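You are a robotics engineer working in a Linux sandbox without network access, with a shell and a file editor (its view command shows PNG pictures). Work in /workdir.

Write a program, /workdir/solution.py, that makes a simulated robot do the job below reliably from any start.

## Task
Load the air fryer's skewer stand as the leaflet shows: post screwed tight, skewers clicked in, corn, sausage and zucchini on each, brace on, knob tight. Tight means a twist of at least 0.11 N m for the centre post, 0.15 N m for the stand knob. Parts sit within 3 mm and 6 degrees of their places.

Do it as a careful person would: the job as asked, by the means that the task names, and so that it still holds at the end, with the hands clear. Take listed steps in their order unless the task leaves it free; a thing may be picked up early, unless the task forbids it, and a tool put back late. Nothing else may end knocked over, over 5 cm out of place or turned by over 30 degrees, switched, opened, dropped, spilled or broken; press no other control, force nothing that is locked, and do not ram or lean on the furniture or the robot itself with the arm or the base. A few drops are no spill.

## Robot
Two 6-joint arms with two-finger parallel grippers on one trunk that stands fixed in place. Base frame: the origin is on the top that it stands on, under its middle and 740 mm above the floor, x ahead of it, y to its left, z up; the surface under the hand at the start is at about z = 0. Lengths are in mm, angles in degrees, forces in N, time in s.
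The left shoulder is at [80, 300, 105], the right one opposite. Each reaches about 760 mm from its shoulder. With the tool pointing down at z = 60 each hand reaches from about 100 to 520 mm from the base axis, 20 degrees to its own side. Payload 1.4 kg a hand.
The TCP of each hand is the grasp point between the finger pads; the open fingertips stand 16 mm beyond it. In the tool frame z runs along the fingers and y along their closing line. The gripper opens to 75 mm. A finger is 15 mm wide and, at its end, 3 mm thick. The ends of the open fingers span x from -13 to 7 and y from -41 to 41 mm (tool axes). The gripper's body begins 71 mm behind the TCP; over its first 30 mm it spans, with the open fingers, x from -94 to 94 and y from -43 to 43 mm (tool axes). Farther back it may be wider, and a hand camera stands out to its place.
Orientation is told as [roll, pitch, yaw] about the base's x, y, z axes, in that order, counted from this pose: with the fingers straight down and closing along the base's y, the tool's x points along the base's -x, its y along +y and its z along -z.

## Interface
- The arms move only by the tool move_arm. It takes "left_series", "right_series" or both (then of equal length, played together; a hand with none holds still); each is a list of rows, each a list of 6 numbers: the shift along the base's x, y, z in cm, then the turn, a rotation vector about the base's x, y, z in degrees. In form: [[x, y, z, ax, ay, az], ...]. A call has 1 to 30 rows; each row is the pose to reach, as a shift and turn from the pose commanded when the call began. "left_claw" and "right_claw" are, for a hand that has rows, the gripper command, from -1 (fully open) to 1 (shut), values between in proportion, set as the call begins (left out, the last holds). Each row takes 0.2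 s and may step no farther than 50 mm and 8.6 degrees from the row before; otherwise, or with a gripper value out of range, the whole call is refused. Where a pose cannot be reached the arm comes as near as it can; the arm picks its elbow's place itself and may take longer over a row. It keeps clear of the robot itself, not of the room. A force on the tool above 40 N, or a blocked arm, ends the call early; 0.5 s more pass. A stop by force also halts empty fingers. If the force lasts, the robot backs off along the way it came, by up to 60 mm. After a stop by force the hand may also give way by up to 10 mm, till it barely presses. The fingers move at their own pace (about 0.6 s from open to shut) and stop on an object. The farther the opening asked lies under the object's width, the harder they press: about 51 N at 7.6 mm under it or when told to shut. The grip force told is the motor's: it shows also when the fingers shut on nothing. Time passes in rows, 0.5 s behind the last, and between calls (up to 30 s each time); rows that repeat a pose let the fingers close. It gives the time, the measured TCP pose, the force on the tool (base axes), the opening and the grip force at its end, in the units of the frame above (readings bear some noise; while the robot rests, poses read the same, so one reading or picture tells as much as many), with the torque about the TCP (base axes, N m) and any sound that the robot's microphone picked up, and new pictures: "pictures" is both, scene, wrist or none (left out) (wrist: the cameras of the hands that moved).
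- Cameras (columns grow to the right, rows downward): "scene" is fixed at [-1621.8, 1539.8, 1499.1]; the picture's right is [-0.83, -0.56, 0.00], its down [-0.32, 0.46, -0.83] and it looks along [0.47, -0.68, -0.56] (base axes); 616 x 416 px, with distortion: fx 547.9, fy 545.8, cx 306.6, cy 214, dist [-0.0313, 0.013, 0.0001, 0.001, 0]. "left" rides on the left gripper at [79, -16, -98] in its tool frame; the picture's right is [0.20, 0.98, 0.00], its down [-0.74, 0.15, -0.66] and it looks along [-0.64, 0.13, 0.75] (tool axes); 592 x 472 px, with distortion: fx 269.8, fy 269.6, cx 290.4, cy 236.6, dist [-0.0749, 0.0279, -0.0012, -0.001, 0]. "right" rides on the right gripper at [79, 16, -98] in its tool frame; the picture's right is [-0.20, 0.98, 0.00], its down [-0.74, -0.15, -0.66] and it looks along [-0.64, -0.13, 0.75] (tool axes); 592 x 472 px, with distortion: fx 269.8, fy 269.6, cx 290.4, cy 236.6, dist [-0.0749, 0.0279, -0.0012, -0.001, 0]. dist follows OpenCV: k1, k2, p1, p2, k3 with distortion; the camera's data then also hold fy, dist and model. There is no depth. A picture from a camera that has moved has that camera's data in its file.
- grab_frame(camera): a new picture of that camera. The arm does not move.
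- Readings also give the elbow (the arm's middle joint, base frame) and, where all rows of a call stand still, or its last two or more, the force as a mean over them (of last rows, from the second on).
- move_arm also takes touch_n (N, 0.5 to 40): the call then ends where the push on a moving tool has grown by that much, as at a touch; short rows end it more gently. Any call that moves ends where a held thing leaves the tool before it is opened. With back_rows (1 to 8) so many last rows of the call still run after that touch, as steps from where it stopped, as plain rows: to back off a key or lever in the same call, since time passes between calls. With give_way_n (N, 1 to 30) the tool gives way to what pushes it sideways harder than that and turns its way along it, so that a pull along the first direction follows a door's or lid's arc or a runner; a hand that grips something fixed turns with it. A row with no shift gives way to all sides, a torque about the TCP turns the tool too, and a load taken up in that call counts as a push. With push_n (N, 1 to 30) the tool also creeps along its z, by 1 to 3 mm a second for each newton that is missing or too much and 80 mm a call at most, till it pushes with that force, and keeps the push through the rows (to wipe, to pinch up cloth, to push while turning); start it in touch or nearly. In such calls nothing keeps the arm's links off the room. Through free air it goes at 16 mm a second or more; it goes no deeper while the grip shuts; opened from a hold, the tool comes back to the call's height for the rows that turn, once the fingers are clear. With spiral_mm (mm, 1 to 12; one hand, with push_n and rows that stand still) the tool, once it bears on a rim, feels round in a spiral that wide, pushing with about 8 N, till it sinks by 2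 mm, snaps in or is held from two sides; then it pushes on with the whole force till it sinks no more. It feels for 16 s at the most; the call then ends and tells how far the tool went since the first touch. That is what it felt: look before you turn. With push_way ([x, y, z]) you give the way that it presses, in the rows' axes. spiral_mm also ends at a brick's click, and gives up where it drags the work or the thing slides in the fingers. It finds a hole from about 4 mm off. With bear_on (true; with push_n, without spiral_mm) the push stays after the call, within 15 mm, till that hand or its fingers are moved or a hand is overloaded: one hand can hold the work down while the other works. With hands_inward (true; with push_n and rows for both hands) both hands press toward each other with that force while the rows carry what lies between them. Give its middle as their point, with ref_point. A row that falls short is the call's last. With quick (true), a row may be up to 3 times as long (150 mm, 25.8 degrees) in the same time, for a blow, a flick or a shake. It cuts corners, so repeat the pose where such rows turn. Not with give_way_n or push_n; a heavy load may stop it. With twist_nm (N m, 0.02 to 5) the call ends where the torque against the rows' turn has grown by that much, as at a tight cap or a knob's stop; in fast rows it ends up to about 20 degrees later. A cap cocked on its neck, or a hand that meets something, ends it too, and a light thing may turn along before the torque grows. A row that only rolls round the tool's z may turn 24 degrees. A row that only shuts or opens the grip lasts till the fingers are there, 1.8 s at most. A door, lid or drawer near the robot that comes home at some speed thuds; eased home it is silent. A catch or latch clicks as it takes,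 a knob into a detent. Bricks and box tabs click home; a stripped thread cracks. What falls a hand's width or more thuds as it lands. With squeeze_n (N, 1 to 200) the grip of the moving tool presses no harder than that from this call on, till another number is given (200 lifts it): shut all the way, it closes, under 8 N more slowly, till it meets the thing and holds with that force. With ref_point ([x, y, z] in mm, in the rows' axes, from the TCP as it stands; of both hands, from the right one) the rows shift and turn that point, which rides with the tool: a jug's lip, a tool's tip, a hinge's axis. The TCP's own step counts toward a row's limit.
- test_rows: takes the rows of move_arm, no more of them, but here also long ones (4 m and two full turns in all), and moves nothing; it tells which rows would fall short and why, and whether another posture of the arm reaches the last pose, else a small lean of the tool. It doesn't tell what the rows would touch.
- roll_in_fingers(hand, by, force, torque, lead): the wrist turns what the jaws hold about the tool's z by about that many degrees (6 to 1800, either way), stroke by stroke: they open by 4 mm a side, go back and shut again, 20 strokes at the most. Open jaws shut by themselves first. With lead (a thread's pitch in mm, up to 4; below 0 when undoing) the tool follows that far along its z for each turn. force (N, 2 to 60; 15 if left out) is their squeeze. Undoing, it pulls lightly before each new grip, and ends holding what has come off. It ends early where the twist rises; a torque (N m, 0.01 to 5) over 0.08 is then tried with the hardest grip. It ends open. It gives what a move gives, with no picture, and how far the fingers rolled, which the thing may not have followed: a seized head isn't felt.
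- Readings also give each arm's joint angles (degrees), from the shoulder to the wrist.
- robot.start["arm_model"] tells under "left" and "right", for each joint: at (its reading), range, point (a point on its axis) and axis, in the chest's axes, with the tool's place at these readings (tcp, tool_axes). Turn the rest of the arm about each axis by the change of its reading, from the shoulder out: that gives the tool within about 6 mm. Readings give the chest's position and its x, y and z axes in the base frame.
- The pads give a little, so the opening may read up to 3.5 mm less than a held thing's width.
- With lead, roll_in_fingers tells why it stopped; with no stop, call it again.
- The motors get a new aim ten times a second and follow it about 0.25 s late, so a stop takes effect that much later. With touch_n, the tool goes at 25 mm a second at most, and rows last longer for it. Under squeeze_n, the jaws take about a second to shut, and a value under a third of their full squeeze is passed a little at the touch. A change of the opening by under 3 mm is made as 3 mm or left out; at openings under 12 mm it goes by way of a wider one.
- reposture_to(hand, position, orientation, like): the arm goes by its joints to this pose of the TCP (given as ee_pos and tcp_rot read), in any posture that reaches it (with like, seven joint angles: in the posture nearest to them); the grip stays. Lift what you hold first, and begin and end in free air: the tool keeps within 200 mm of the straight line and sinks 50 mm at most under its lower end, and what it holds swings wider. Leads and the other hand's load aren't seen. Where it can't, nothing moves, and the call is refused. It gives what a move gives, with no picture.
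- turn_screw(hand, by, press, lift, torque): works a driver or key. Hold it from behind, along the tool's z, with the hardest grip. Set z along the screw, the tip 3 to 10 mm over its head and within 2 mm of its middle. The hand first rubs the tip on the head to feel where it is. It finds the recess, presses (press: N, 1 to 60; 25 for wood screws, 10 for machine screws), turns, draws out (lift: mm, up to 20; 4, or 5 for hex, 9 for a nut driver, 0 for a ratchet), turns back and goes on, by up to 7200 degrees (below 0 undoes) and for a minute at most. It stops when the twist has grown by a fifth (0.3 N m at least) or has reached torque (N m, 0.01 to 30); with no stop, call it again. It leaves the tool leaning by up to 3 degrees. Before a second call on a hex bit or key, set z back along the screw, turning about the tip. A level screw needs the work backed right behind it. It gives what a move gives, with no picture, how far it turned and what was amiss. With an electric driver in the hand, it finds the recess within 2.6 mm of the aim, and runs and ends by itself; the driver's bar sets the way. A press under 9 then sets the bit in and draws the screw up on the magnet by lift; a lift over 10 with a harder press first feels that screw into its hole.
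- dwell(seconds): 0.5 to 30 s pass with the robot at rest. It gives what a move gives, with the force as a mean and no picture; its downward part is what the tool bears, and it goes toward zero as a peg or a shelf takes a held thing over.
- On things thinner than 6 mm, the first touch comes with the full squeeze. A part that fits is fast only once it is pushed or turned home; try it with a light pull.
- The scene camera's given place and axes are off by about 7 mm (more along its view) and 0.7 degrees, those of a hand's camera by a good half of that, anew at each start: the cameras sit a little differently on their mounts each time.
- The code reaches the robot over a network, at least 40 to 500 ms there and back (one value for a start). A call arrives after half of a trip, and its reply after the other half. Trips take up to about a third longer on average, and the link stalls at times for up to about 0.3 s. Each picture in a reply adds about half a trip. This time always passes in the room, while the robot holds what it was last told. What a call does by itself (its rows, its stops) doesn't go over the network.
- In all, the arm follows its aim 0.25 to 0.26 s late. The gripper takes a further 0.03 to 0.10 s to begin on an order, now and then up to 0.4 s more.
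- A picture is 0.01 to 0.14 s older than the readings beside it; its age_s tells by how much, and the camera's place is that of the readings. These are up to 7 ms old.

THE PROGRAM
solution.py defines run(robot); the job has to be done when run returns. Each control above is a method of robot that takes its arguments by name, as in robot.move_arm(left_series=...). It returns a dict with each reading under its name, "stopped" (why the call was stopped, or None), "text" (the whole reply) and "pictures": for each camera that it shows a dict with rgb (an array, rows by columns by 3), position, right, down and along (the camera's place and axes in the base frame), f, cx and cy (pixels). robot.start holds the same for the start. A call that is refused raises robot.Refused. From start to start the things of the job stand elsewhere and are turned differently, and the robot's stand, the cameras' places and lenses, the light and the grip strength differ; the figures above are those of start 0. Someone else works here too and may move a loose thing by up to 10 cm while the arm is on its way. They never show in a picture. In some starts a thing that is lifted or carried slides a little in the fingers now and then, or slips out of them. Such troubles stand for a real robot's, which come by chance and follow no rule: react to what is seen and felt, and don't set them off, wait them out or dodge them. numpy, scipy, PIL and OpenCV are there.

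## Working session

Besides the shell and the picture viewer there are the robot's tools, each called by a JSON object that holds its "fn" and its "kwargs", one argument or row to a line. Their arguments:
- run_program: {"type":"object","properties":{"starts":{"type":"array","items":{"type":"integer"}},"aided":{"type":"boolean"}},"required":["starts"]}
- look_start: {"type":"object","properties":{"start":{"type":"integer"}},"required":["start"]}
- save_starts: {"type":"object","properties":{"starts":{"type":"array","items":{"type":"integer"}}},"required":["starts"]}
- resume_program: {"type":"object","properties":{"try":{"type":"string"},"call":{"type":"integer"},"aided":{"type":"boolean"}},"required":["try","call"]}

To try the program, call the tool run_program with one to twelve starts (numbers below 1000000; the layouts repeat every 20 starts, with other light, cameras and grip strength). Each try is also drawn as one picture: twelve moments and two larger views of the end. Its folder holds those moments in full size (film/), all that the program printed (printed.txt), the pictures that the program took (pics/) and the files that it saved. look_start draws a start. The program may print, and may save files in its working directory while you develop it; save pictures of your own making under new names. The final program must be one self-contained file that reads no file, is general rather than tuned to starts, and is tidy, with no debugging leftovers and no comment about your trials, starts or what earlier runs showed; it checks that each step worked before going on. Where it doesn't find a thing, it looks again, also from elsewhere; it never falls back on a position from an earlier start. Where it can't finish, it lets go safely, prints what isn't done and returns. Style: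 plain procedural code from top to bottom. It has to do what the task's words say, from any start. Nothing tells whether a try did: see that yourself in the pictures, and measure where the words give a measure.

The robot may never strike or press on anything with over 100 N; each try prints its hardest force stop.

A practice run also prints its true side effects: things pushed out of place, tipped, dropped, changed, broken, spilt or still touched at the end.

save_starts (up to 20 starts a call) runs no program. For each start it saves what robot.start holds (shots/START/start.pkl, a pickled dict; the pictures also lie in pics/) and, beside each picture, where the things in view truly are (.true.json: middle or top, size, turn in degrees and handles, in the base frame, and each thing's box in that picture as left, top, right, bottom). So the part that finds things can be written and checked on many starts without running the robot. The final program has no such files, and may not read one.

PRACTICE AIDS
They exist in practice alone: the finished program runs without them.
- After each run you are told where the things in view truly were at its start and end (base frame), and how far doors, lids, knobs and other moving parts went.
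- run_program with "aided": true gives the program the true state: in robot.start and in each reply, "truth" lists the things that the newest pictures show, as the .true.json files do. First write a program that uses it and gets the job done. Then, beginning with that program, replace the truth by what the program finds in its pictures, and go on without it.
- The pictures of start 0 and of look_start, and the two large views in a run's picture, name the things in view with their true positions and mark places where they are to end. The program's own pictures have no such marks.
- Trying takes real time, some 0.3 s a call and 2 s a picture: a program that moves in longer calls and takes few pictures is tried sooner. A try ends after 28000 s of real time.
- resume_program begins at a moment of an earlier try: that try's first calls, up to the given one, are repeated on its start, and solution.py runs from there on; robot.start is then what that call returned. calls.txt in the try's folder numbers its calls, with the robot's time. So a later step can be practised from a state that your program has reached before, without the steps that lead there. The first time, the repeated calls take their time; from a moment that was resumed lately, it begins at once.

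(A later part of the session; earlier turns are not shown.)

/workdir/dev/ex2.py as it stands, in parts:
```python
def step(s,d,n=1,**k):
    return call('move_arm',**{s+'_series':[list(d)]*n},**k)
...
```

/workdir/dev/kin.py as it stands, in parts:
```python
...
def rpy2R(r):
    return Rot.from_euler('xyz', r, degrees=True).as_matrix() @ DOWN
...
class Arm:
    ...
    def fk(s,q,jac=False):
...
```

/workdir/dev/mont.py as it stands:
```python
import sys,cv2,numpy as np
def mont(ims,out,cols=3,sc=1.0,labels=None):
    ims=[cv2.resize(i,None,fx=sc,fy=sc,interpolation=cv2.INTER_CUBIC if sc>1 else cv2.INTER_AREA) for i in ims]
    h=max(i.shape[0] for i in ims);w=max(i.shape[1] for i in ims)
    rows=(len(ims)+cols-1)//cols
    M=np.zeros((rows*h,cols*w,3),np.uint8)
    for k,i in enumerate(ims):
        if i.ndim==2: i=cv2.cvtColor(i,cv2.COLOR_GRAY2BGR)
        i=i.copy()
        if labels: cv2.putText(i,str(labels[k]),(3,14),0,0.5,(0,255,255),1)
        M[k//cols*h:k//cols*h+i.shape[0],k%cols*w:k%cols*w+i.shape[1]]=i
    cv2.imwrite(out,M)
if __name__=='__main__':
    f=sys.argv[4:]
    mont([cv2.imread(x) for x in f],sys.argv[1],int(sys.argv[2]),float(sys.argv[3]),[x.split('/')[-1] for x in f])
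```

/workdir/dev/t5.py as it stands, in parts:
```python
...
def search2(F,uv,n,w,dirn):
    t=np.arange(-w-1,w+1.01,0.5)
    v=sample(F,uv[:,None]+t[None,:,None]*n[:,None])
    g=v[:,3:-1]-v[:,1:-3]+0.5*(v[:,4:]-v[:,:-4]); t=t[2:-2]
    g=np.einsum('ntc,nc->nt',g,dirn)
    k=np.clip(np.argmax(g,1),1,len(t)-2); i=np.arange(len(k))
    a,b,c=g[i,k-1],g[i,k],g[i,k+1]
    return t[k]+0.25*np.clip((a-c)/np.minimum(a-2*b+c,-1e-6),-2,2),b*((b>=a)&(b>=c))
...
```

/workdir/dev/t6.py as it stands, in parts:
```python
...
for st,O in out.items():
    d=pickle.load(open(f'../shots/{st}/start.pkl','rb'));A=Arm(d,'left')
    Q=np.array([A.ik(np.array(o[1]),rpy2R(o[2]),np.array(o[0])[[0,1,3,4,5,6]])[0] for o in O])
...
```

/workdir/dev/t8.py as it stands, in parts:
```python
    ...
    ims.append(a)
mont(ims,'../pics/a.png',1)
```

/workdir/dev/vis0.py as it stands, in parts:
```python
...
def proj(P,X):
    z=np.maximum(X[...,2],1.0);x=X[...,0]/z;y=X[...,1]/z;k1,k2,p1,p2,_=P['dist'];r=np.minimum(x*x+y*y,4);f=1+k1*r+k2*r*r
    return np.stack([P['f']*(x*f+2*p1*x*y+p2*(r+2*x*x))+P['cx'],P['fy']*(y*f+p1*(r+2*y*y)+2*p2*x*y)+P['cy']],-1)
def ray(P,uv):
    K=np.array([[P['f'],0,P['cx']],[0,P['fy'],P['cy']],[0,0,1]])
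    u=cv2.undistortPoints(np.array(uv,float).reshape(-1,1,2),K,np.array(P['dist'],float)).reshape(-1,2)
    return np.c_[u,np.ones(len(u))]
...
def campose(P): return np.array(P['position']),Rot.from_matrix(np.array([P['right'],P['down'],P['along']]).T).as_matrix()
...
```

View /workdir/pics/a.png

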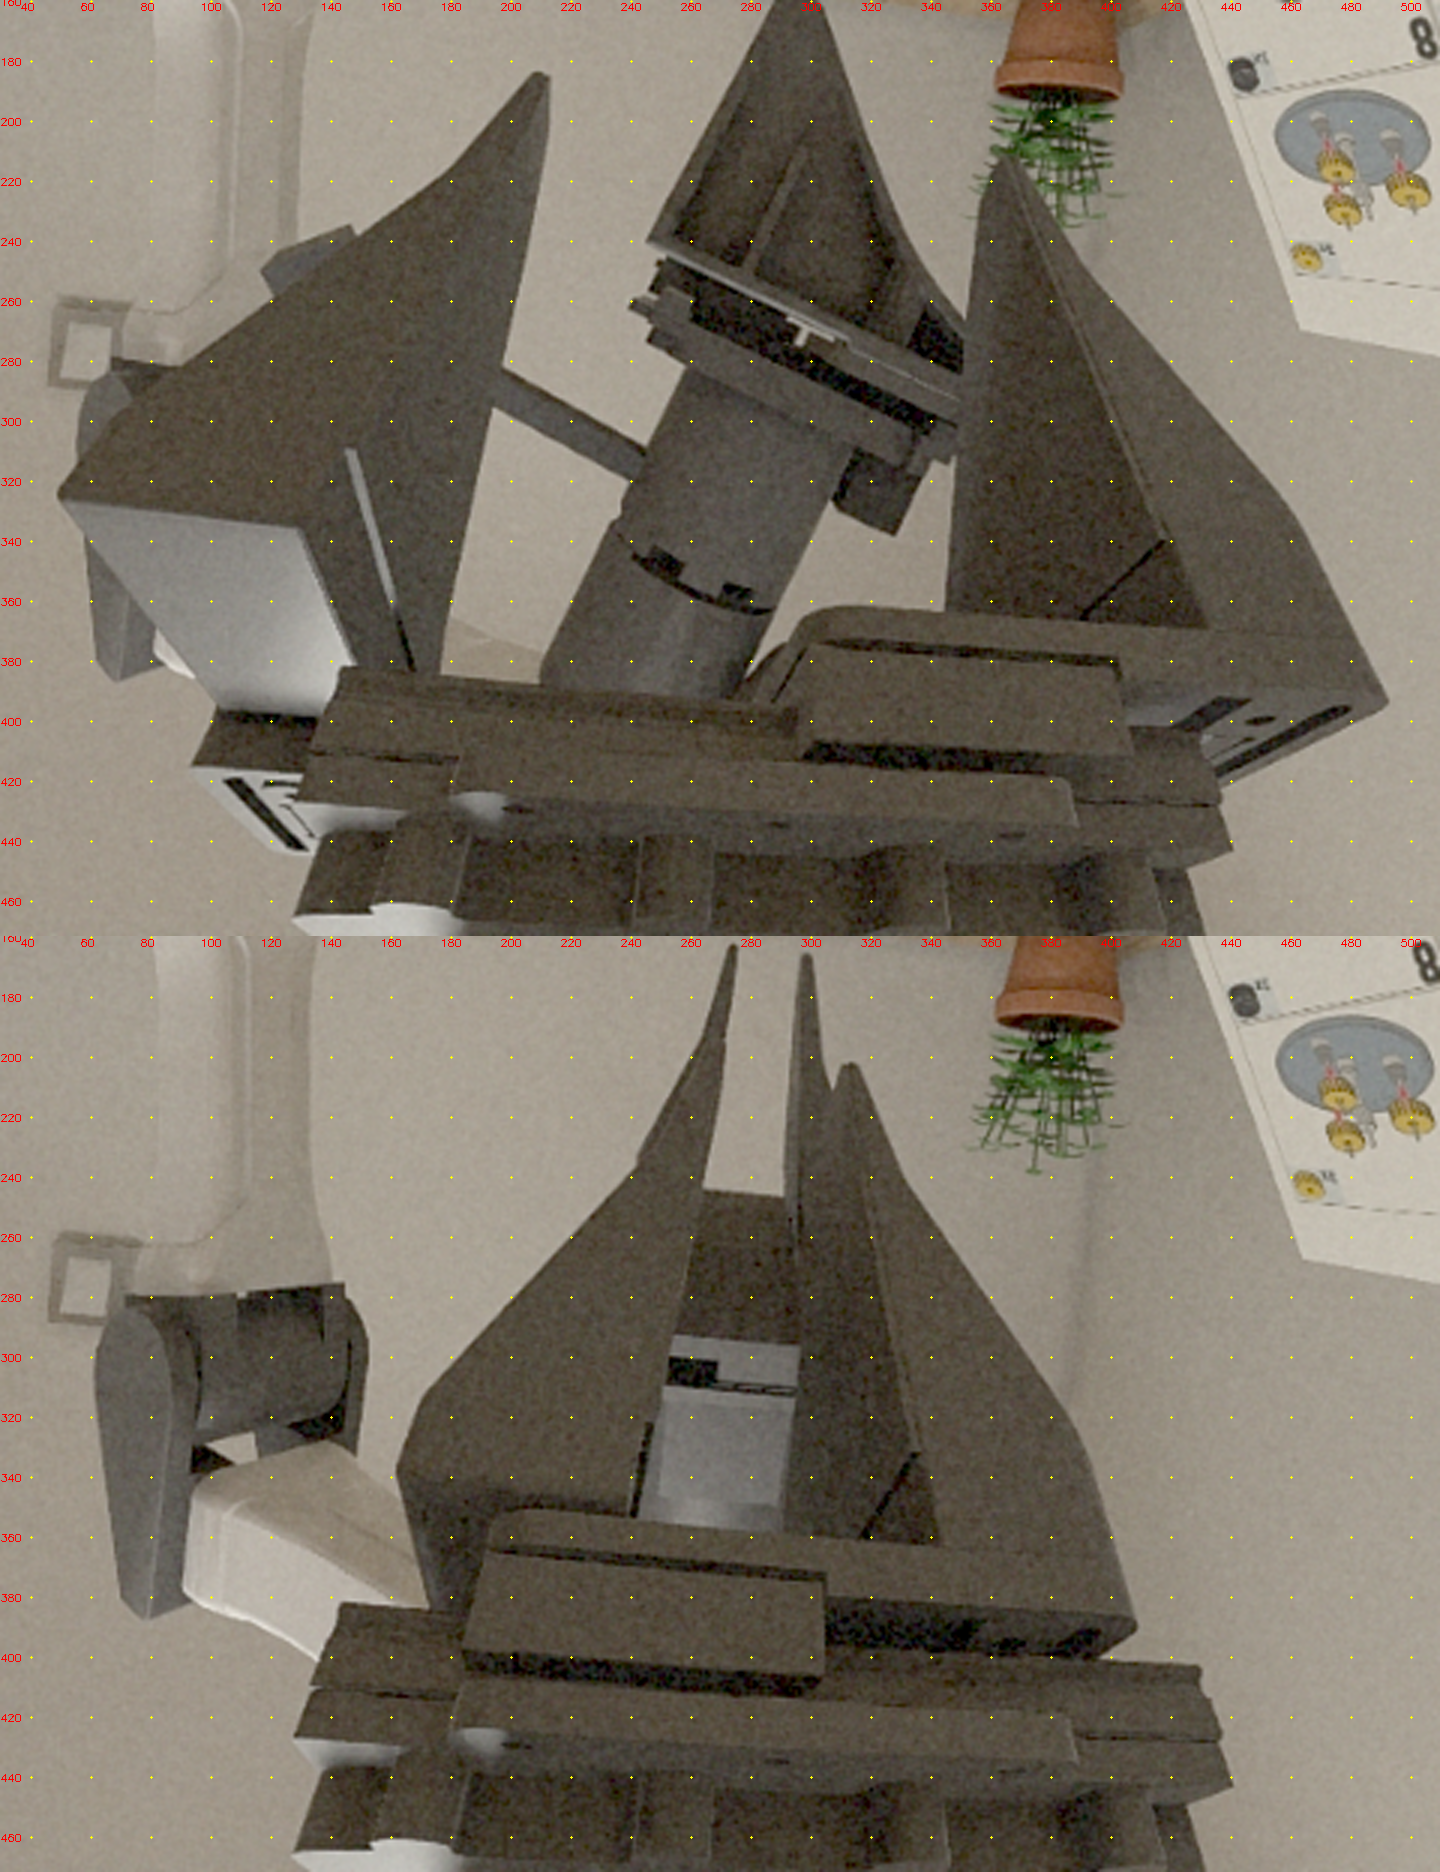

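```bash
cd /workdir/dev; cat > t9.py <<'EOF'
from vis0 import *
import glob
from scipy.optimize import least_squares
for f in sorted(glob.glob('../runs/004*/fr.pkl'))[:2]:
    O=pickle.load(open(f,'rb'))[3:]
    A=Arm(pickle.load(open('../shots/%s/start.pkl'%f.split('start')[1].split('/')[0],'rb')),'left')
    Js=[A.fk(o[2],True)[2] for o in O];E=np.array([np.radians(o[1]-o[2]) for o in O]);W=np.array([np.r_[o[4],o[5]] for o in O])
    M=np.linalg.lstsq(np.c_[E,np.ones(len(E))],W,rcond=None)[0];print('res',(W-np.c_[E,np.ones(len(E))]@M).std(0))
    J=Js[100].copy();J[:3]*=180/np.pi/1000
    print(M[:6].T);print(J.T@M[:6].T); print(np.linalg.pinv(J[:3].T)*[80,80,80,10,10,10]);print(-np.linalg.inv(J.T)*[80,80,80,10,10,10])
d=pickle.load(open('../shots/8/start.pkl','rb'));P=d['pictures']['left']
Rt=rpy2R(d['left_tcp_rot']);p,R=campose(P);Rc=Rt.T@R;pc=Rt.T@(p-d['left_ee_pos'])+[-3,1.6,1.5]
for nm,sg,a,b in [('A tip',-1,(210,184),(269,194)),('A knee',-1,(178,217),(242,236)),('A k2',-1,(75,295),(171,311)),('A base',-1,(50,324),(162,337)),('B tip',1,(366,211),(313,202)),('B knee',1,(392,255),(331,240)),('B k2',1,(462,332),(389,322)),('B base',1,(492,394),(408,389)),('B slider',1,(296,367),(193,353))]:
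    s=least_squares(lambda X:np.r_[proj(P,(X+[0,sg*37.5,0]-pc)@Rc)-a,proj(P,(X+[0,sg*9.45,0]-pc)@Rc)-b],[0,0,0.]);print(nm,s.x,s.fun)
def onplane(uv,ax,v):
    r=Rc@ray(P,[uv])[0];return pc+r*(v-pc[ax])/r[ax]
for uv in [(213,185),(213,197),(208,230),(196,283),(176,384),(130,336)]: print('Ain',onplane(uv,1,-37.5))
for uv in [(364,211),(357,221),(353,260),(345,363),(400,300),(432,368)]: print('Bin',onplane(uv,1,37.5))
for uv in [(143,381),(290,392),(436,420),(440,443),(128,465)]: print('body',onplane(uv,2,-72))
EOF
python3 t9.py
```

```text
res [1.28 1.63 1.14 0.03 0.03 0.03]
[[  93.98  -66.79  113.37   60.45  -29.91   14.07]
 [  56.04   94.82 -138.63  -87.62    2.78   -5.26]
 [  25.64   13.4   145.68   42.72  -10.24    5.  ]
 [  -0.49    0.33   -0.44   -2.79   -2.26    1.47]
 [  -0.3     0.35   -0.18   -2.07    3.2    -1.01]
 [   0.43   -0.15    0.23   -0.2    -0.11   -4.71]]
[[-39.55  -2.8   -0.33   3.28   7.85   1.98]
 [ -8.92  -7.03 -45.64 -15.36   3.23  -0.88]
 [-11.12  23.36 -80.88 -39.33   7.85  -3.82]
 [ -4.89  28.41 -46.81 -30.11   5.58  -2.75]
 [ 18.06   1.25   0.07  -1.58  -7.38   1.71]
 [ -4.32  -0.56   0.34   0.3    1.82  -5.33]]
[[-140.08   69.07  -78.2   -15.86    8.05   -2.09]
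 [-113.76  -84.51   95.96   19.44    6.55   -1.79]
 [   0.12 -176.89  -76.17    6.65    0.03   -0.03]]
[[ 171.71 -201.26  257.85   -6.93    5.48   20.75]
 [ 139.56  248.28 -318.26    8.87    4.45   16.87]
 [  -0.    -18.45  341.44  -40.37   -0.     -0.  ]
 [ -24.01  -60.68   82.29  -10.47   -6.86   -1.29]
 [  29.55  -49.29   67.08   -8.52    8.45    1.59]
 [   0.03   -0.34    0.47   -0.08   -2.55   -9.67]]
res [1.22 1.43 1.02 0.03 0.03 0.02]
[[  86.79  -89.22  115.67   58.16  -10.04   28.15]
 [   5.03  119.42 -148.79  -82.72   24.04   -7.36]
 [  19.82   -3.04  149.52   49.61  -10.37   19.12]
 [   0.83   -0.16   -0.12   -3.11   -2.47    1.23]
 [   0.37    0.12    0.13   -2.52    3.13   -0.4 ]
 [   0.06   -0.43    0.3     0.13   -0.79   -3.99]]
[[-25.53  -1.72   1.12   2.38  -1.86  -2.23]
 [ -4.64  -2.66 -46.38 -18.45   2.97  -5.24]
 [-16.11  35.02 -83.74 -40.61   8.6   -9.85]
 [-11.81  36.3  -48.68 -29.5    6.33  -5.35]
 [ 12.     0.66  -0.59  -1.06  -2.85   2.92]
 [ -3.1   -0.69   0.56   0.49  -0.08  -4.89]]
[[-140.57   68.75  -77.93  -15.8     8.09   -2.11]
 [-113.41  -84.5    96.18   19.47    6.54   -1.77]
 [   0.15 -177.33  -75.98    6.73    0.04   -0.03]]
[[ 172.25 -200.21  256.33   -6.85    5.46   20.83]
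 [ 139.06  248.73 -318.64    8.87    4.41   16.81]
 [  -0.    -17.42  339.99  -40.32   -0.     -0.  ]
 [ -23.92  -60.79   82.25  -10.47   -6.83   -1.3 ]
 [  29.63  -49.06   66.7    -8.47    8.47    1.61]
 [   0.09   -0.44    0.61   -0.1    -2.53   -9.66]]
A tip [ 5.92 -0.83 14.84] [ 0.01 -0.05 -0.01  0.05]
A knee [-2.15 -9.95 -6.01] [-0.68  4.37  0.69 -4.47]
A k2 [  0.91 -26.12 -50.26] [-0.21  1.62  0.21 -1.67]
A base [  4.76 -24.73 -61.3 ] [ 0.03 -0.25 -0.03  0.26]
B tip [ 5.34  2.36 15.75] [-0.04  0.23  0.04 -0.22]
B knee [  5.85   7.8  -13.73] [ 0.43 -2.76 -0.41  2.65]
B k2 [  5.84  23.69 -49.57] [ 0.14 -1.47 -0.14  1.39]
B base [  3.9   24.96 -69.28] [ 0.02 -0.28 -0.01  0.27]
B slider [  2.63 -34.95 -64.15] [ 0.17 -2.03 -0.21  1.93]
Ain [  3.83 -37.5   17.67]
Ain [ -3.61 -37.5   18.4 ]
Ain [-16.73 -37.5    7.91]
Ain [-28.7  -37.5  -16.66]
Ain [-51.47 -37.5  -53.64]
Ain [ 16.51 -37.5  -67.67]
Bin [ 7.01 37.5  12.98]
Bin [-1.45 37.5  15.55]
Bin [-15.16  37.5    0.11]
Bin [-45.03  37.5  -40.38]
Bin [  9.67  37.5  -42.44]
Bin [ 12.87  37.5  -66.86]
body [  3.13 -35.27 -72.  ]
body [  4.49   0.43 -72.  ]
body [-13.57  53.29 -72.  ]
body [-44.77  74.99 -72.  ]
body [-129.67  -64.67  -72.  ]
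```

```bash
mkdir -p /workdir/src && cd /workdir/src && df -h /workdir | tail -1 && cat > 10_base.py <<'EOF'
"""Loads the air fryer's skewer stand: post, skewers, corn, sausage, zucchini, brace, knob.

Lengths are in mm, angles in degrees, forces in N. A pose is a 4 x 4 matrix. A thing's own frame
has its origin in the middle of its underside and z along its axis.
"""
from types import SimpleNamespace as Record

import cv2
import numpy as np
from scipy.optimize import least_squares
from scipy.spatial import ConvexHull
from scipy.spatial.transform import Rotation

UP = np.array([0.0, 0.0, 1.0])
TOOL_DOWN = np.diag([-1.0, 1.0, -1.0])
JOINTS = [0, 1, 3, 4, 5, 6]
JOINT_FRICTION = np.array([0.27, 0.62, 0.52, 0.40, 0.38, 0.42])
JOINT_STIFFNESS = np.array([80.0, 80.0, 80.0, 10.0, 10.0, 10.0])
WIGGLE = JOINT_FRICTION * [1, 1, -1, 1, 1, 1]
FULL_OPENING = 75.0

job = Record()


# ---------------------------------------------------------------- poses

def turn(vector):
    return cv2.Rodrigues(np.radians(np.array(vector, float)))[0]


def turn_of(axes):
    return Rotation.from_matrix(axes).as_rotvec(degrees=True)


def frame(place=(0, 0, 0), axes=np.eye(3)):
    pose = np.eye(4)
    pose[:3, :3], pose[:3, 3] = axes, place
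    return pose


def inverse(pose):
    return frame(-pose[:3, 3] @ pose[:3, :3], pose[:3, :3].T)


def carry(pose, points):
    return np.asarray(points, float) @ pose[:3, :3].T + pose[:3, 3]


def shifted(pose, shift):
    return frame(pose[:3, 3] + shift, pose[:3, :3])


def stepped(pose, step):
    """The pose shifted and turned by six numbers given in its own axes."""
    return pose @ frame(step[:3], turn(step[3:]))


def step_between(start, end):
    change = inverse(start) @ end
    return np.r_[change[:3, 3], turn_of(change[:3, :3])]


def unit(vector):
    return vector / np.maximum(np.linalg.norm(vector, axis=-1, keepdims=True), 1e-9)


def cross(a, b):
    return np.array([a[1] * b[2] - a[2] * b[1], a[2] * b[0] - a[0] * b[2], a[0] * b[1] - a[1] * b[0]])


def angle_about(axis, start, end):
    return np.degrees(np.arctan2(axis @ cross(start, end), start @ end - (axis @ start) * (axis @ end)))


def lean(pose):
    return np.degrees(np.arccos(np.clip(pose[2, 2], -1, 1)))


def ring(count):
    angles = np.arange(count) * 2 * np.pi / count
    return np.c_[np.cos(angles), np.sin(angles), np.zeros(count)]


def tool_axes(heading, tilt):
    """Fingers pointing down, tilted forward by tilt towards the heading."""
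    return turn([0, 0, heading]) @ turn([0, -tilt, 0]) @ TOOL_DOWN


# ---------------------------------------------------------------- arm kinematics

def make_arm(side):
    start = job.robot.start
    model = start["arm_model"][side]
    chest = np.array(start["chest position"])
    arm = Record(side=side, sign=1 if side == "left" else -1, held=None, grip=None, offset=np.zeros(6))
    arm.at = np.array(model["at"])[JOINTS]
    arm.limits = np.array(model["range"])[JOINTS]
    arm.axes = unit(np.array(model["axis"])[JOINTS])
    arm.points = np.array(model["point"])[JOINTS] + chest
    arm.home = frame(model["tcp"] + chest, Rotation.from_matrix(np.transpose(model["tool_axes"])).as_matrix())
    arm.wrist = arm.points[5] + arm.axes[5] * (arm.axes[5] @ (arm.points[4] - arm.points[5]))
    arm.command = read_pose(arm)
    picture = start["pictures"][side]
    camera_axes = Rotation.from_matrix(np.transpose([picture[k] for k in ("right", "down", "along")]))
    arm.mount = inverse(read_pose(arm)) @ frame(picture["position"], camera_axes.as_matrix())
    return arm


def links(arm, angles):
    """How each link has moved from the model's posture."""
    moved, chain = np.eye(4), []
    for axis, point, change in zip(arm.axes, arm.points, angles - arm.at):
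        rotation = turn(axis * change)
        moved = moved @ frame(point - rotation @ point, rotation)
        chain.append(moved)
    return chain


def forward(arm, angles):
    return links(arm, angles)[-1] @ arm.home


def joint_angles(arm, pose):
    """The elbow-up joint angles for a tool pose, or None beyond the arm's length."""
    axes, points = arm.axes, arm.points
    moved = pose @ inverse(arm.home)
    wrist = carry(moved, arm.wrist)
    swing = angle_about(axes[0], arm.wrist - points[0], wrist - points[0])
    back = turn(-swing * axes[0])
    wrist, rotation = back @ (wrist - points[0]) + points[0], back @ moved[:3, :3]
    pitch = angle_about(axes[1], cross(axes[1], axes[5]), cross(axes[1], rotation @ axes[5]))
    rotation = turn(-pitch * axes[1]) @ rotation
    bend = angle_about(axes[4], axes[5], rotation @ axes[5])
    roll = angle_about(axes[5], axes[4], turn(-bend * axes[4]) @ rotation @ axes[4])
    reach = wrist + turn(pitch * axes[1]) @ (points[3] - arm.wrist) - points[1]
    upper, fore = points[2] - points[1], points[3] - points[2]
    cosine = (reach @ reach - upper @ upper - fore @ fore) / (2 * np.sqrt((upper @ upper) * (fore @ fore)))
    if abs(cosine) > 0.99:
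        return None
    elbow = np.degrees(np.arccos(cosine)) - angle_about(axes[1], upper, fore)
    shoulder = angle_about(axes[1], upper + turn(elbow * axes[1]) @ fore, reach)
    return arm.at + [swing, shoulder, elbow, (pitch - shoulder - elbow + 180) % 360 - 180, bend, roll]


def joint_room(arm, angles):
    return min((angles - arm.limits[:, 0]).min(), (arm.limits[:, 1] - angles).min())


def solve(arm, pose, room=3.0):
    """The joint readings that truly bring the tool to a pose, or None if out of reach."""
    angles = joint_angles(arm, pose)
    if angles is None or joint_room(arm, angles - arm.offset) < room:
        return None
    return angles - arm.offset


def read_pose(arm):
    rotation = Rotation.from_euler("xyz", job.reply[arm.side + "_tcp_rot"], degrees=True)
    return frame(job.reply[arm.side + "_ee_pos"], rotation.as_matrix() @ TOOL_DOWN)


def read_angles(arm):
    return joint_angles(arm, read_pose(arm))


def tool_pose(arm):
    """Where the tool truly is, going by the readings and the calibrated joint offsets."""
    return forward(arm, read_angles(arm) + arm.offset)


def opening(arm):
    return job.reply[arm.side + "_gripper_width"]


def deflection(arm, angles, force, point):
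    """How far the soft joints must be commanded ahead for the tool to exert a force at a point."""
    chain = links(arm, angles + arm.offset)
    torques = [(link[:3, :3] @ axis) @ cross(point - carry(link, origin), force) / 1000
               for link, axis, origin in zip(chain, arm.axes, arm.points)]
    return np.degrees(torques / JOINT_STIFFNESS)


EOF
cat > 20_move.py <<'EOF'
# ---------------------------------------------------------------- moving

def call(control, **arguments):
    job.reply = getattr(job.robot, control)(**arguments)
    return job.reply


def play(arm, postures, **options):
    """Commands a series of joint postures. False if the robot stopped on the way."""
    for first in range(0, len(postures), 30):
        poses = [forward(arm, angles) for angles in postures[first:first + 30]]
        rows = [np.r_[(pose[:3, 3] - arm.command[:3, 3]) / 10,
                      turn_of(pose[:3, :3] @ arm.command[:3, :3].T)].tolist() for pose in poses]
        stopped = call("move_arm", **{arm.side + "_series": rows}, **options)["stopped"]
        arm.command = read_pose(arm) if stopped else poses[-1]
        if stopped:
            return False
    return True


def commanded(arm):
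    return joint_angles(arm, arm.command)


def sweep(arm, start, end, pace=40.0):
    """Postures from one to another, no more than pace apart at the tool."""
    count = 1
    while True:
        postures = [start + (end - start) * k / count for k in range(count + 1)]
        poses = [forward(arm, angles) for angles in postures]
        steps = np.array([step_between(a, b) for a, b in zip(poses, poses[1:])])
        excess = max(np.linalg.norm(steps[:, :3], axis=1).max() / pace,
                     np.linalg.norm(steps[:, 3:], axis=1).max() / 7.5)
        if excess <= 1:
            return postures[1:]
        count = max(count + 1, int(count * excess))


def wiggled(postures, first=2.0, last=2.0):
    """Adds a small to-and-fro to each joint, which keeps its friction from sticking."""
    sizes = np.linspace(first, last, len(postures))
    return [angles + WIGGLE * size * (-1) ** k for k, (angles, size) in enumerate(zip(postures, sizes))]


def fading(angles, count=12):
    return wiggled([angles] * count, 2.5, 0.9) + [angles]


def trust_reading(arm, share=0.7):
    """After settling in free air, the reading tells where the command truly lies."""
    arm.command = stepped(arm.command, share * step_between(arm.command, read_pose(arm)))


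def set_opening(arm, width, squeeze=200):
    options = {arm.side + "_series": [[0.0] * 6] * 3, arm.side + "_claw": 1 - 2 * width / FULL_OPENING}
    call("move_arm", squeeze_n=squeeze, **options)


EOF
cat > 30_see.py <<'EOF'
# ---------------------------------------------------------------- the hand's shape

FINGER_FRONT = np.array([[6.0, 3.0, 15.5], [6.0, 8.5, -10.0], [6.0, 25.0, -50.0], [6.0, 25.0, -69.0]])
FINGER_BACK = np.array([[-7.0, 0.0, 16.0], [-24.5, 0.0, -10.0], [-50.0, 0.0, -50.0], [-94.0, 0.0, -69.0]])


def box(xs, ys, zs):
    return np.array([[x, y, z] for x in xs for y in ys for z in zs], float)


def hand_solids(arm, width):
    """The hand as convex solids in the tool frame, each with its corners and its face planes."""
    solids = []
    for side in (-1, 1):
        for k in range(3):
            corners = [[x, side * (width / 2 + y), front[2]]
                       for front, back in zip(FINGER_FRONT[k:k + 2], FINGER_BACK[k:k + 2])
                       for x in (front[0], back[0]) for y in (0, front[1])]
            solids.append(np.array(corners))
    solids.append(box((-94, 7), (-50, 50), (-63, -102)))
    solids.append(box((-84, -10), (-34, 34), (-102, -215)))
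    solids.append(carry(arm.mount, box((-24, 24), (-24, 24), (-28, 2))))
    return [Record(corners=corners, faces=ConvexHull(corners).equations) for corners in solids]


# ---------------------------------------------------------------- pictures

def take_view(arm):
    picture = job.robot.grab_frame(camera=arm.side)["pictures"][arm.side]
    return make_view(arm, picture, read_angles(arm), opening(arm))


def make_view(arm, picture, angles, width):
    view = Record(arm=arm, lens=picture, angles=angles, width=width, maps={})
    view.colour = cv2.GaussianBlur(picture["rgb"].astype(np.float32), (0, 0), 0.8)
    place_view(view)
    return view


def place_view(view):
    view.tool = forward(view.arm, view.angles + view.arm.offset)
    view.pose = view.tool @ view.arm.mount
    view.hand = hand_solids(view.arm, view.width)[:7]


def project(view, points):
    lens = view.lens
    local = (points - view.pose[:3, 3]) @ view.pose[:3, :3]
    depth = np.maximum(local[..., 2], 1.0)
    x, y = local[..., 0] / depth, local[..., 1] / depth
    k1, k2, p1, p2 = lens["dist"][:4]
    square = np.minimum(x * x + y * y, 4.0)
    radial = 1 + k1 * square + k2 * square ** 2
    return np.stack([lens["f"] * (x * radial + 2 * p1 * x * y + p2 * (square + 2 * x * x)) + lens["cx"],
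                     lens["fy"] * (y * radial + 2 * p2 * x * y + p1 * (square + 2 * y * y)) + lens["cy"]], -1)


def sample(image, pixels):
    pixels = np.asarray(pixels, np.float32)
    return cv2.remap(image, pixels[..., 0], pixels[..., 1], cv2.INTER_LINEAR, borderMode=cv2.BORDER_REPLICATE)


def in_picture(view, pixels, border=3):
    height, width = view.colour.shape[:2]
    return ((pixels > border) & (pixels < [width - 1 - border, height - 1 - border])).all(-1)


def hand_mask(view):
    if "hand" not in view.maps:
        mask = np.zeros(view.colour.shape[:2], np.uint8)
        for solid in view.hand:
            pixels = project(view, carry(view.tool, solid.corners))
            cv2.fillConvexPoly(mask, cv2.convexHull(np.round(pixels).astype(np.int32)), 1)
        view.maps["hand"] = cv2.dilate(mask, np.ones((9, 9), np.uint8)).astype(np.float32)
    return view.maps["hand"]


def behind_hand(view, points, margin=1.2):
    """Which points the fingers or the gripper's body hide from the camera."""
    eye = view.arm.mount[:3, 3]
    rays = carry(inverse(view.tool), points) - eye
    hidden = np.zeros(len(points), bool)
    for solid in view.hand:
        height = solid.faces[:, :3] @ eye + solid.faces[:, 3] - margin
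        slope = rays @ solid.faces[:, :3].T
        meet = -height / np.where(np.abs(slope) < 1e-9, 1e-9, slope)
        enter = np.where(slope < 0, meet, 0).max(1)
        hidden |= enter < np.where(slope >= 0, meet, 1).min(1).clip(max=1)
    return hidden


def behind_thing(view, points, thing, margin):
    """Which points one of the thing's cylinders hides from the camera."""
    back = inverse(thing.pose)
    eye = carry(back, view.pose[:3, 3])
    rays = carry(back, points) - eye
    rise = np.where(np.abs(rays[:, 2]) < 1e-6, 1e-6, rays[:, 2])
    hidden = np.zeros(len(points), bool)
    for x, y, radius, low, high in SHAPES[thing.kind].solids:
        ends = np.sort([(low - margin - eye[2]) / rise, (high + margin - eye[2]) / rise], axis=0).clip(0, 1)
        start = eye[:2] - (x, y)
        nearest = np.clip(-(rays[:, :2] @ start) / ((rays[:, :2] ** 2).sum(1) + 1e-9), *ends)
        distance = np.linalg.norm(start + rays[:, :2] * nearest[:, None], axis=1)
        hidden |= (ends[1] > ends[0]) & (distance < radius + margin)
    return hidden


def top_view(view, image, centre, half, height, scale=1.0):
    """The picture redrawn as seen from straight above a level plane; x runs along the columns."""
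    steps = np.arange(-half, half + 1e-6, scale)
    x, y = np.meshgrid(centre[0] + steps, centre[1] + steps)
    points = np.stack([x, y, np.full_like(x, height)], -1)
    pixels = project(view, points)
    return sample(image, pixels), in_picture(view, pixels) & (sample(hand_mask(view), pixels) < 0.5), points


# ---------------------------------------------------------------- fitting outlines to pictures

def edge_normals(view, points, tangents):
    pixels = project(view, points)
    along = unit(project(view, points + 0.05 * tangents) - pixels)
    return pixels, np.c_[-along[:, 1], along[:, 0]]


def find_edges(view, pixels, normals, reach, contrasts):
    """The clearest colour step on each normal within reach: its offset and its strength.

    A contrast is the colour direction in which the picture must change along the normal, or zero.
    """
    offsets = np.arange(-reach - 1.5, reach + 1.6, 0.5)
    colours = sample(view.colour, pixels[:, None] + offsets[None, :, None] * normals[:, None])
    change = (colours[:, 3:-1] - colours[:, 1:-3] + 0.5 * (colours[:, 4:] - colours[:, :-4])) / 2
    offsets = offsets[2:-2]
    strength = np.where(contrasts.any(1)[:, None], np.einsum("ntc,nc->nt", change, contrasts),
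                        np.linalg.norm(change, axis=2))
    before, middle, after = strength[:, :-2], strength[:, 1:-1], strength[:, 2:]
    peaks = np.where((middle >= before) & (middle >= after), middle, 0)
    best = np.argmax(np.sqrt(peaks.clip(0)) * (1 - 0.5 * (offsets[1:-1] / (reach + 0.5)) ** 2), axis=1)
    rows = np.arange(len(best))
    a, b, c = before[rows, best], middle[rows, best], after[rows, best]
    return offsets[1:-1][best] + 0.25 * np.clip((a - c) / np.minimum(a - 2 * b + c, -1e-6), -2, 2), peaks[rows, best]


EOF
cat > ../dev/fing.py <<'EOF'
import sys,pickle,glob
exec(''.join(open('/workdir/src/'+f).read() for f in ('10_base.py','20_move.py','30_see.py')))
from mont import mont
np.set_printoptions(linewidth=200,suppress=True,precision=2)
V=[]
for st in range(20):
    d=pickle.load(open(f'../shots/{st}/start.pkl','rb'));job.robot=Record(start=d);job.reply=d
    for s in ('left','right'):
        a=make_arm(s)
        if st==0:
            print(np.abs(forward(a,read_angles(a))-read_pose(a)).max(), read_angles(a)-a.at)
            rng=np.random.default_rng(0)
            for i in range(5):
                q=a.at+rng.uniform(-40,40,6);print(step_between(forward(a,q),forward(a,joint_angles(a,forward(a,q)))))
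        v=make_view(a,d['pictures'][s],read_angles(a),75.);v.m0=a.mount.copy();v.x=np.zeros(6);V.append(v)
# polylines: outer front, inner back
G=np.array([3,15.5,8.5,-10,25,-50, 16,-7,16,-24.5,-50.])
def model(G):
    P=[];T=[]
    for s in (-1,1):
        c=np.array([[6,G[4],G[5]],[6,G[2],G[3]],[6,G[0],G[1]],[6,0,G[6]],[G[7],0,G[8]],[G[9],0,-10],[G[10],0,-50]])
        c=c*[1,s,1]+[0,s*37.5,0]
        for a,b,n in zip(c,c[1:],(14,14,3,6,14,14)):
            t=np.linspace(0,1,n+2)[1:-1,None];P.append(a+(b-a)*t);T.append(np.tile(unit(b-a)*s,(n,1)))
    return np.vstack(P),np.vstack(T)
def setv(v,x): v.pose=stepped(v.m0,x)
for it,w in enumerate((14,12,8,5,3,3,2,2)):
    P,T=model(G);Ms=[]
    for v in V:
        setv(v,v.x);u,n=edge_normals(v,P,T);o,s=find_edges(v,u,n,w,np.tile([.6,.6,.5],(len(P),1))*SG if (SG:=1) else 0)
        Ms.append((u+o[:,None]*n,n,s>3))
    def one(i,x,g):
        v=V[i];setv(v,x);e,n,ok=Ms[i];return ((project(v,model(g)[0])-e)*n).sum(1)[ok]
    n=len(V);k=len(G);H=np.zeros((k+6*n,k+6*n));b=np.zeros(k+6*n);R=[]
    pr=1/np.array([3,3,4,.4,.4,.4])**2
    for i in range(n):
        z=np.r_[G,V[i].x];r=one(i,z[k:],z[:k]);J=np.array([(one(i,(z+e)[k:],(z+e)[:k])-r)/1e-3 for e in np.eye(k+6)*1e-3]).T
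        ww=1/(1+(r/(w/4))**2);ix=np.r_[0:k,k+6*i:k+6+6*i];H[np.ix_(ix,ix)]+=J.T@(J*ww[:,None])+np.diag(np.r_[np.zeros(k),pr]);b[ix]+=J.T@(ww*r)+np.r_[np.zeros(k),pr*V[i].x];R.append(r)
    H[:k,:k]+=np.eye(k)*(1e9 if it<3 else 1);d=-np.linalg.solve(H,b);G+=d[:k]
    for i in range(n):V[i].x+=d[k+6*i:k+6+6*i]
    print(w,G,np.median(np.abs(np.concatenate(R))),np.mean([m[2].mean() for m in Ms]))
X=np.array([v.x for v in V]);print(X[::2].mean(0),X[1::2].mean(0),X.std(0));print(np.c_[X,[np.mean(np.abs(r)<.7) for r in R]][:18])
ims=[]
for v in V[:12]:
    setv(v,v.x);im=(255*(v.lens['rgb'][:,:,::-1]/255.)**.6).astype('uint8');im=cv2.resize(im,None,fx=1.5,fy=1.5)
    for u in project(v,model(G)[0]): cv2.circle(im,tuple(np.round(u*1.5+.25).astype(int)),1,(0,0,255),-1)
    ims.append(im[240:540,140:730])
mont(ims,'../pics/a.png',3)
EOF
cd ../dev; python3 fing.py
```

```text
/dev/vda        252G  1.6G   80G   2% /
4.8429679395667335e-06 [ 0.02  0.03 -0.04  0.02 -0.   -0.03]
[-0.    0.01 -0.   -0.    0.   -0.  ]
[ 0.  0. -0.  0.  0. -0.]
[-0.    0.01 -0.   -0.    0.   -0.  ]
[-0.  0. -0.  0. -0.  0.]
[-0.    0.01 -0.    0.   -0.    0.  ]
5.23383124573229e-06 [ 0.    0.02 -0.07  0.04  0.04  0.  ]
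[ 0.01  0.01 -0.    0.    0.    0.  ]
[-0.  0.  0. -0.  0. -0.]
[ 0.    0.01 -0.    0.    0.    0.  ]
[ 0.  0. -0.  0.  0.  0.]
[ 0.    0.01 -0.    0.    0.    0.  ]
14 [  3.   15.5   8.5 -10.   25.  -50.   16.   -7.   16.  -24.5 -50. ] 4.008184201341731 0.9361538461538462
12 [  3.   15.5   8.5 -10.   25.  -50.   16.   -7.   16.  -24.5 -50. ] 0.7480170898302105 0.9574999999999999
8 [  3.   15.5   8.5 -10.   25.  -50.   16.   -7.   16.  -24.5 -50. ] 0.5359785879786844 0.9538461538461538
5 [  2.44  13.81   6.92 -11.43  23.06 -50.8   15.37  -6.82  16.32 -26.87 -52.29] 0.5005009381540877 0.9428846153846155
3 [  2.33  13.13   6.8  -12.31  22.73 -50.93  15.16  -6.64  16.26 -27.   -52.73] 0.26203645615486226 0.9288461538461539
3 [  2.28  12.63   6.74 -12.81  22.53 -51.02  15.    -6.63  16.09 -26.96 -53.  ] 0.20525917738470217 0.9317307692307691
2 [  2.28  12.55   6.78 -13.    22.52 -51.02  14.86  -6.61  15.76 -26.71 -53.22] 0.1863881761489328 0.924423076923077
2 [  2.3   12.58   6.83 -13.09  22.54 -51.02  14.71  -6.57  15.52 -26.48 -53.44] 0.16522523786849228 0.9203846153846154
[-0.12  1.55  1.86  0.08  0.11 -0.14] [ 1.27  1.09  1.41  0.02 -0.    0.2 ] [2.4  2.01 3.97 0.2  0.16 0.29]
[[-1.29  1.31  1.9   0.11  0.17  0.04  0.88]
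 [-1.63  0.79  3.36 -0.22 -0.3  -0.02  0.89]
 [-0.3  -0.46 -1.18  0.31  0.14 -0.16  0.89]
 [ 1.97  0.39 -4.67  0.1  -0.02 -0.    0.89]
 [ 0.51  3.32  5.28 -0.17  0.13 -0.46  0.88]
 [ 3.71 -1.47 -2.09 -0.35  0.06  0.32  0.85]
 [ 1.02 -0.55 -2.12  0.    0.19 -0.15  0.9 ]
 [ 2.33 -1.27  3.88  0.05 -0.02  0.07  0.88]
 [ 1.58 -0.7  -2.79 -0.18  0.36 -0.15  0.91]
 [-0.65  2.1  -2.19 -0.05 -0.15  0.09  0.91]
 [ 4.95  1.96  0.27  0.21  0.55  0.62  0.6 ]
 [-1.11  0.82  0.61 -0.16 -0.19  0.    0.89]
 [ 0.87  2.99  5.59  0.12  0.2  -0.1   0.9 ]
 [-2.64  2.85 -4.75  0.03 -0.08  0.27  0.91]
 [-1.3   1.15  6.02  0.09 -0.22 -0.4   0.89]
 [ 5.29  2.55  7.03  0.09  0.16  0.3   0.87]
 [ 0.03  1.84  3.93 -0.08  0.11 -0.27  0.88]
 [ 1.11  1.44  3.5   0.26  0.03  0.13  0.87]]
```

View /workdir/pics/a.png

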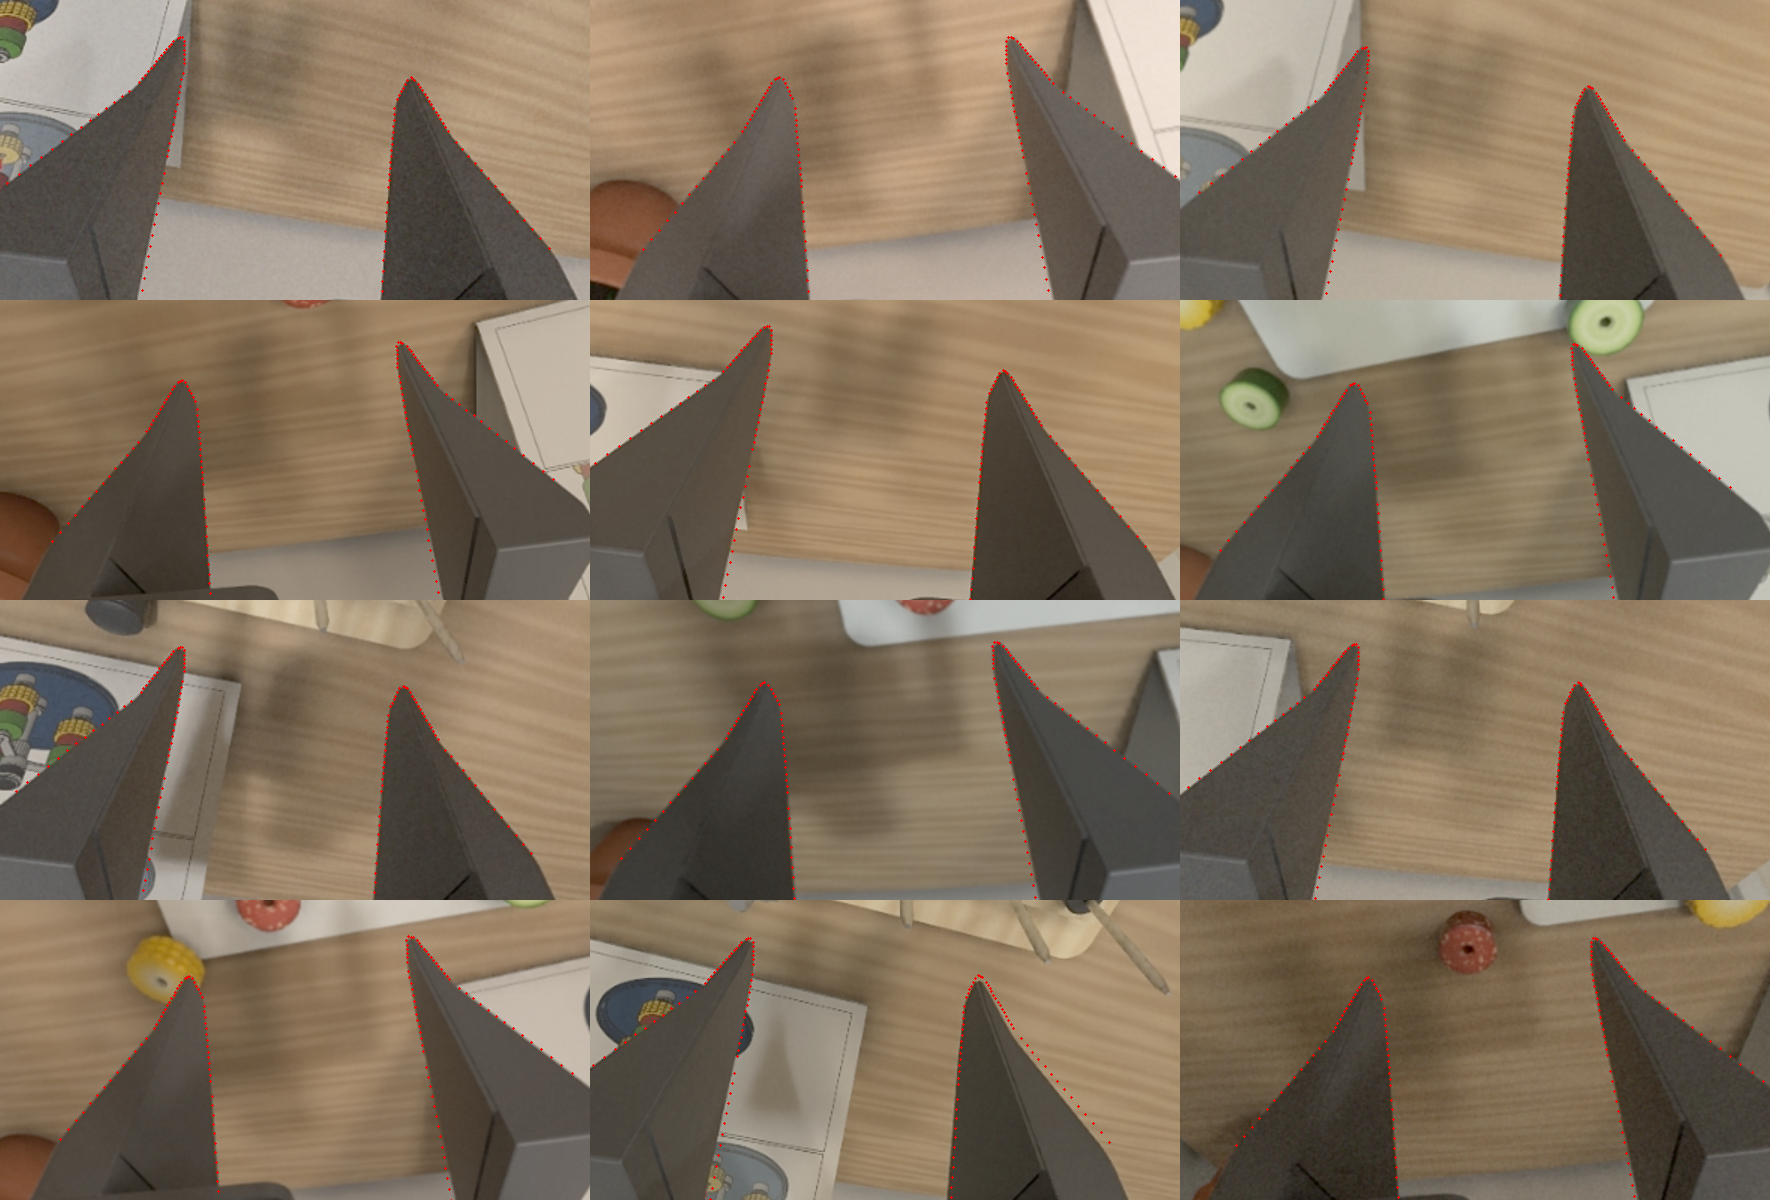

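```bash
cd /workdir/dev; python3 - <<'EOF'
s=open('fing.py').read()
s=s.replace("G=np.array([3,15.5,8.5,-10,25,-50, 16,-7,16,-24.5,-50.])","G=np.array([2.3,13,6.8,-13,22.5,-51, 15,-6,15.5,-25.5,-52.5,0,0,0,0,7,7])")
s=s.replace("c=np.array([[6,G[4],G[5]],[6,G[2],G[3]],[6,G[0],G[1]],[6,0,G[6]],[G[7],0,G[8]],[G[9],0,-10],[G[10],0,-50]])","c=np.array([[G[15],G[4],G[5]],[G[16],G[2],G[3]],[7,G[0],G[1]],[7,G[11],G[6]],[G[7],G[12],G[8]],[G[9],G[13],-10],[G[10],G[14],-50]])")
s=s.replace("(14,12,8,5,3,3,2,2)","(14,14,14,10,8,5,3,3,2,2,2,2,2)").replace("it<3","it<5").replace("print(w,G,","it>10 and print(w,G,")
open('fing.py','w').write(s)
EOF
python3 fing.py | tail -22 | head -12
```

```text
[ 0.    0.01 -0.    0.    0.    0.  ]
2 [  1.91  12.56   6.46 -14.57  21.99 -51.21  11.69  -4.32  12.17 -23.8  -60.31  -0.88  -0.79  -0.31   2.42   7.09   7.34] 0.09384516432824144 0.9459615384615384
2 [  1.89  12.5    6.44 -14.61  21.96 -51.22  11.64  -4.31  12.12 -23.74 -60.25  -0.89  -0.8   -0.33   2.4    7.09   7.34] 0.09431762146920632 0.9457692307692309
[ 0.47  1.22  0.8  -0.04  0.02  0.02] [ 0.85  0.93 -0.15 -0.06  0.08  0.01] [2.45 2.06 3.96 0.18 0.16 0.21]
[[-0.49  1.27  0.83  0.1  -0.    0.28  1.  ]
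 [-2.22  0.65  2.21 -0.33 -0.2  -0.2   0.99]
 [ 0.18 -0.61 -2.2   0.24  0.09  0.01  0.99]
 [ 1.16  0.21 -5.71  0.02  0.14 -0.25  1.  ]
 [ 0.86  3.19  4.26 -0.23  0.13 -0.33  1.  ]
 [ 2.97 -1.73 -3.09 -0.44  0.18  0.03  1.  ]
 [ 1.58 -0.75 -3.11 -0.09  0.11  0.03  1.  ]
 [ 1.69 -1.3   2.85  0.04  0.08 -0.16  1.  ]
```

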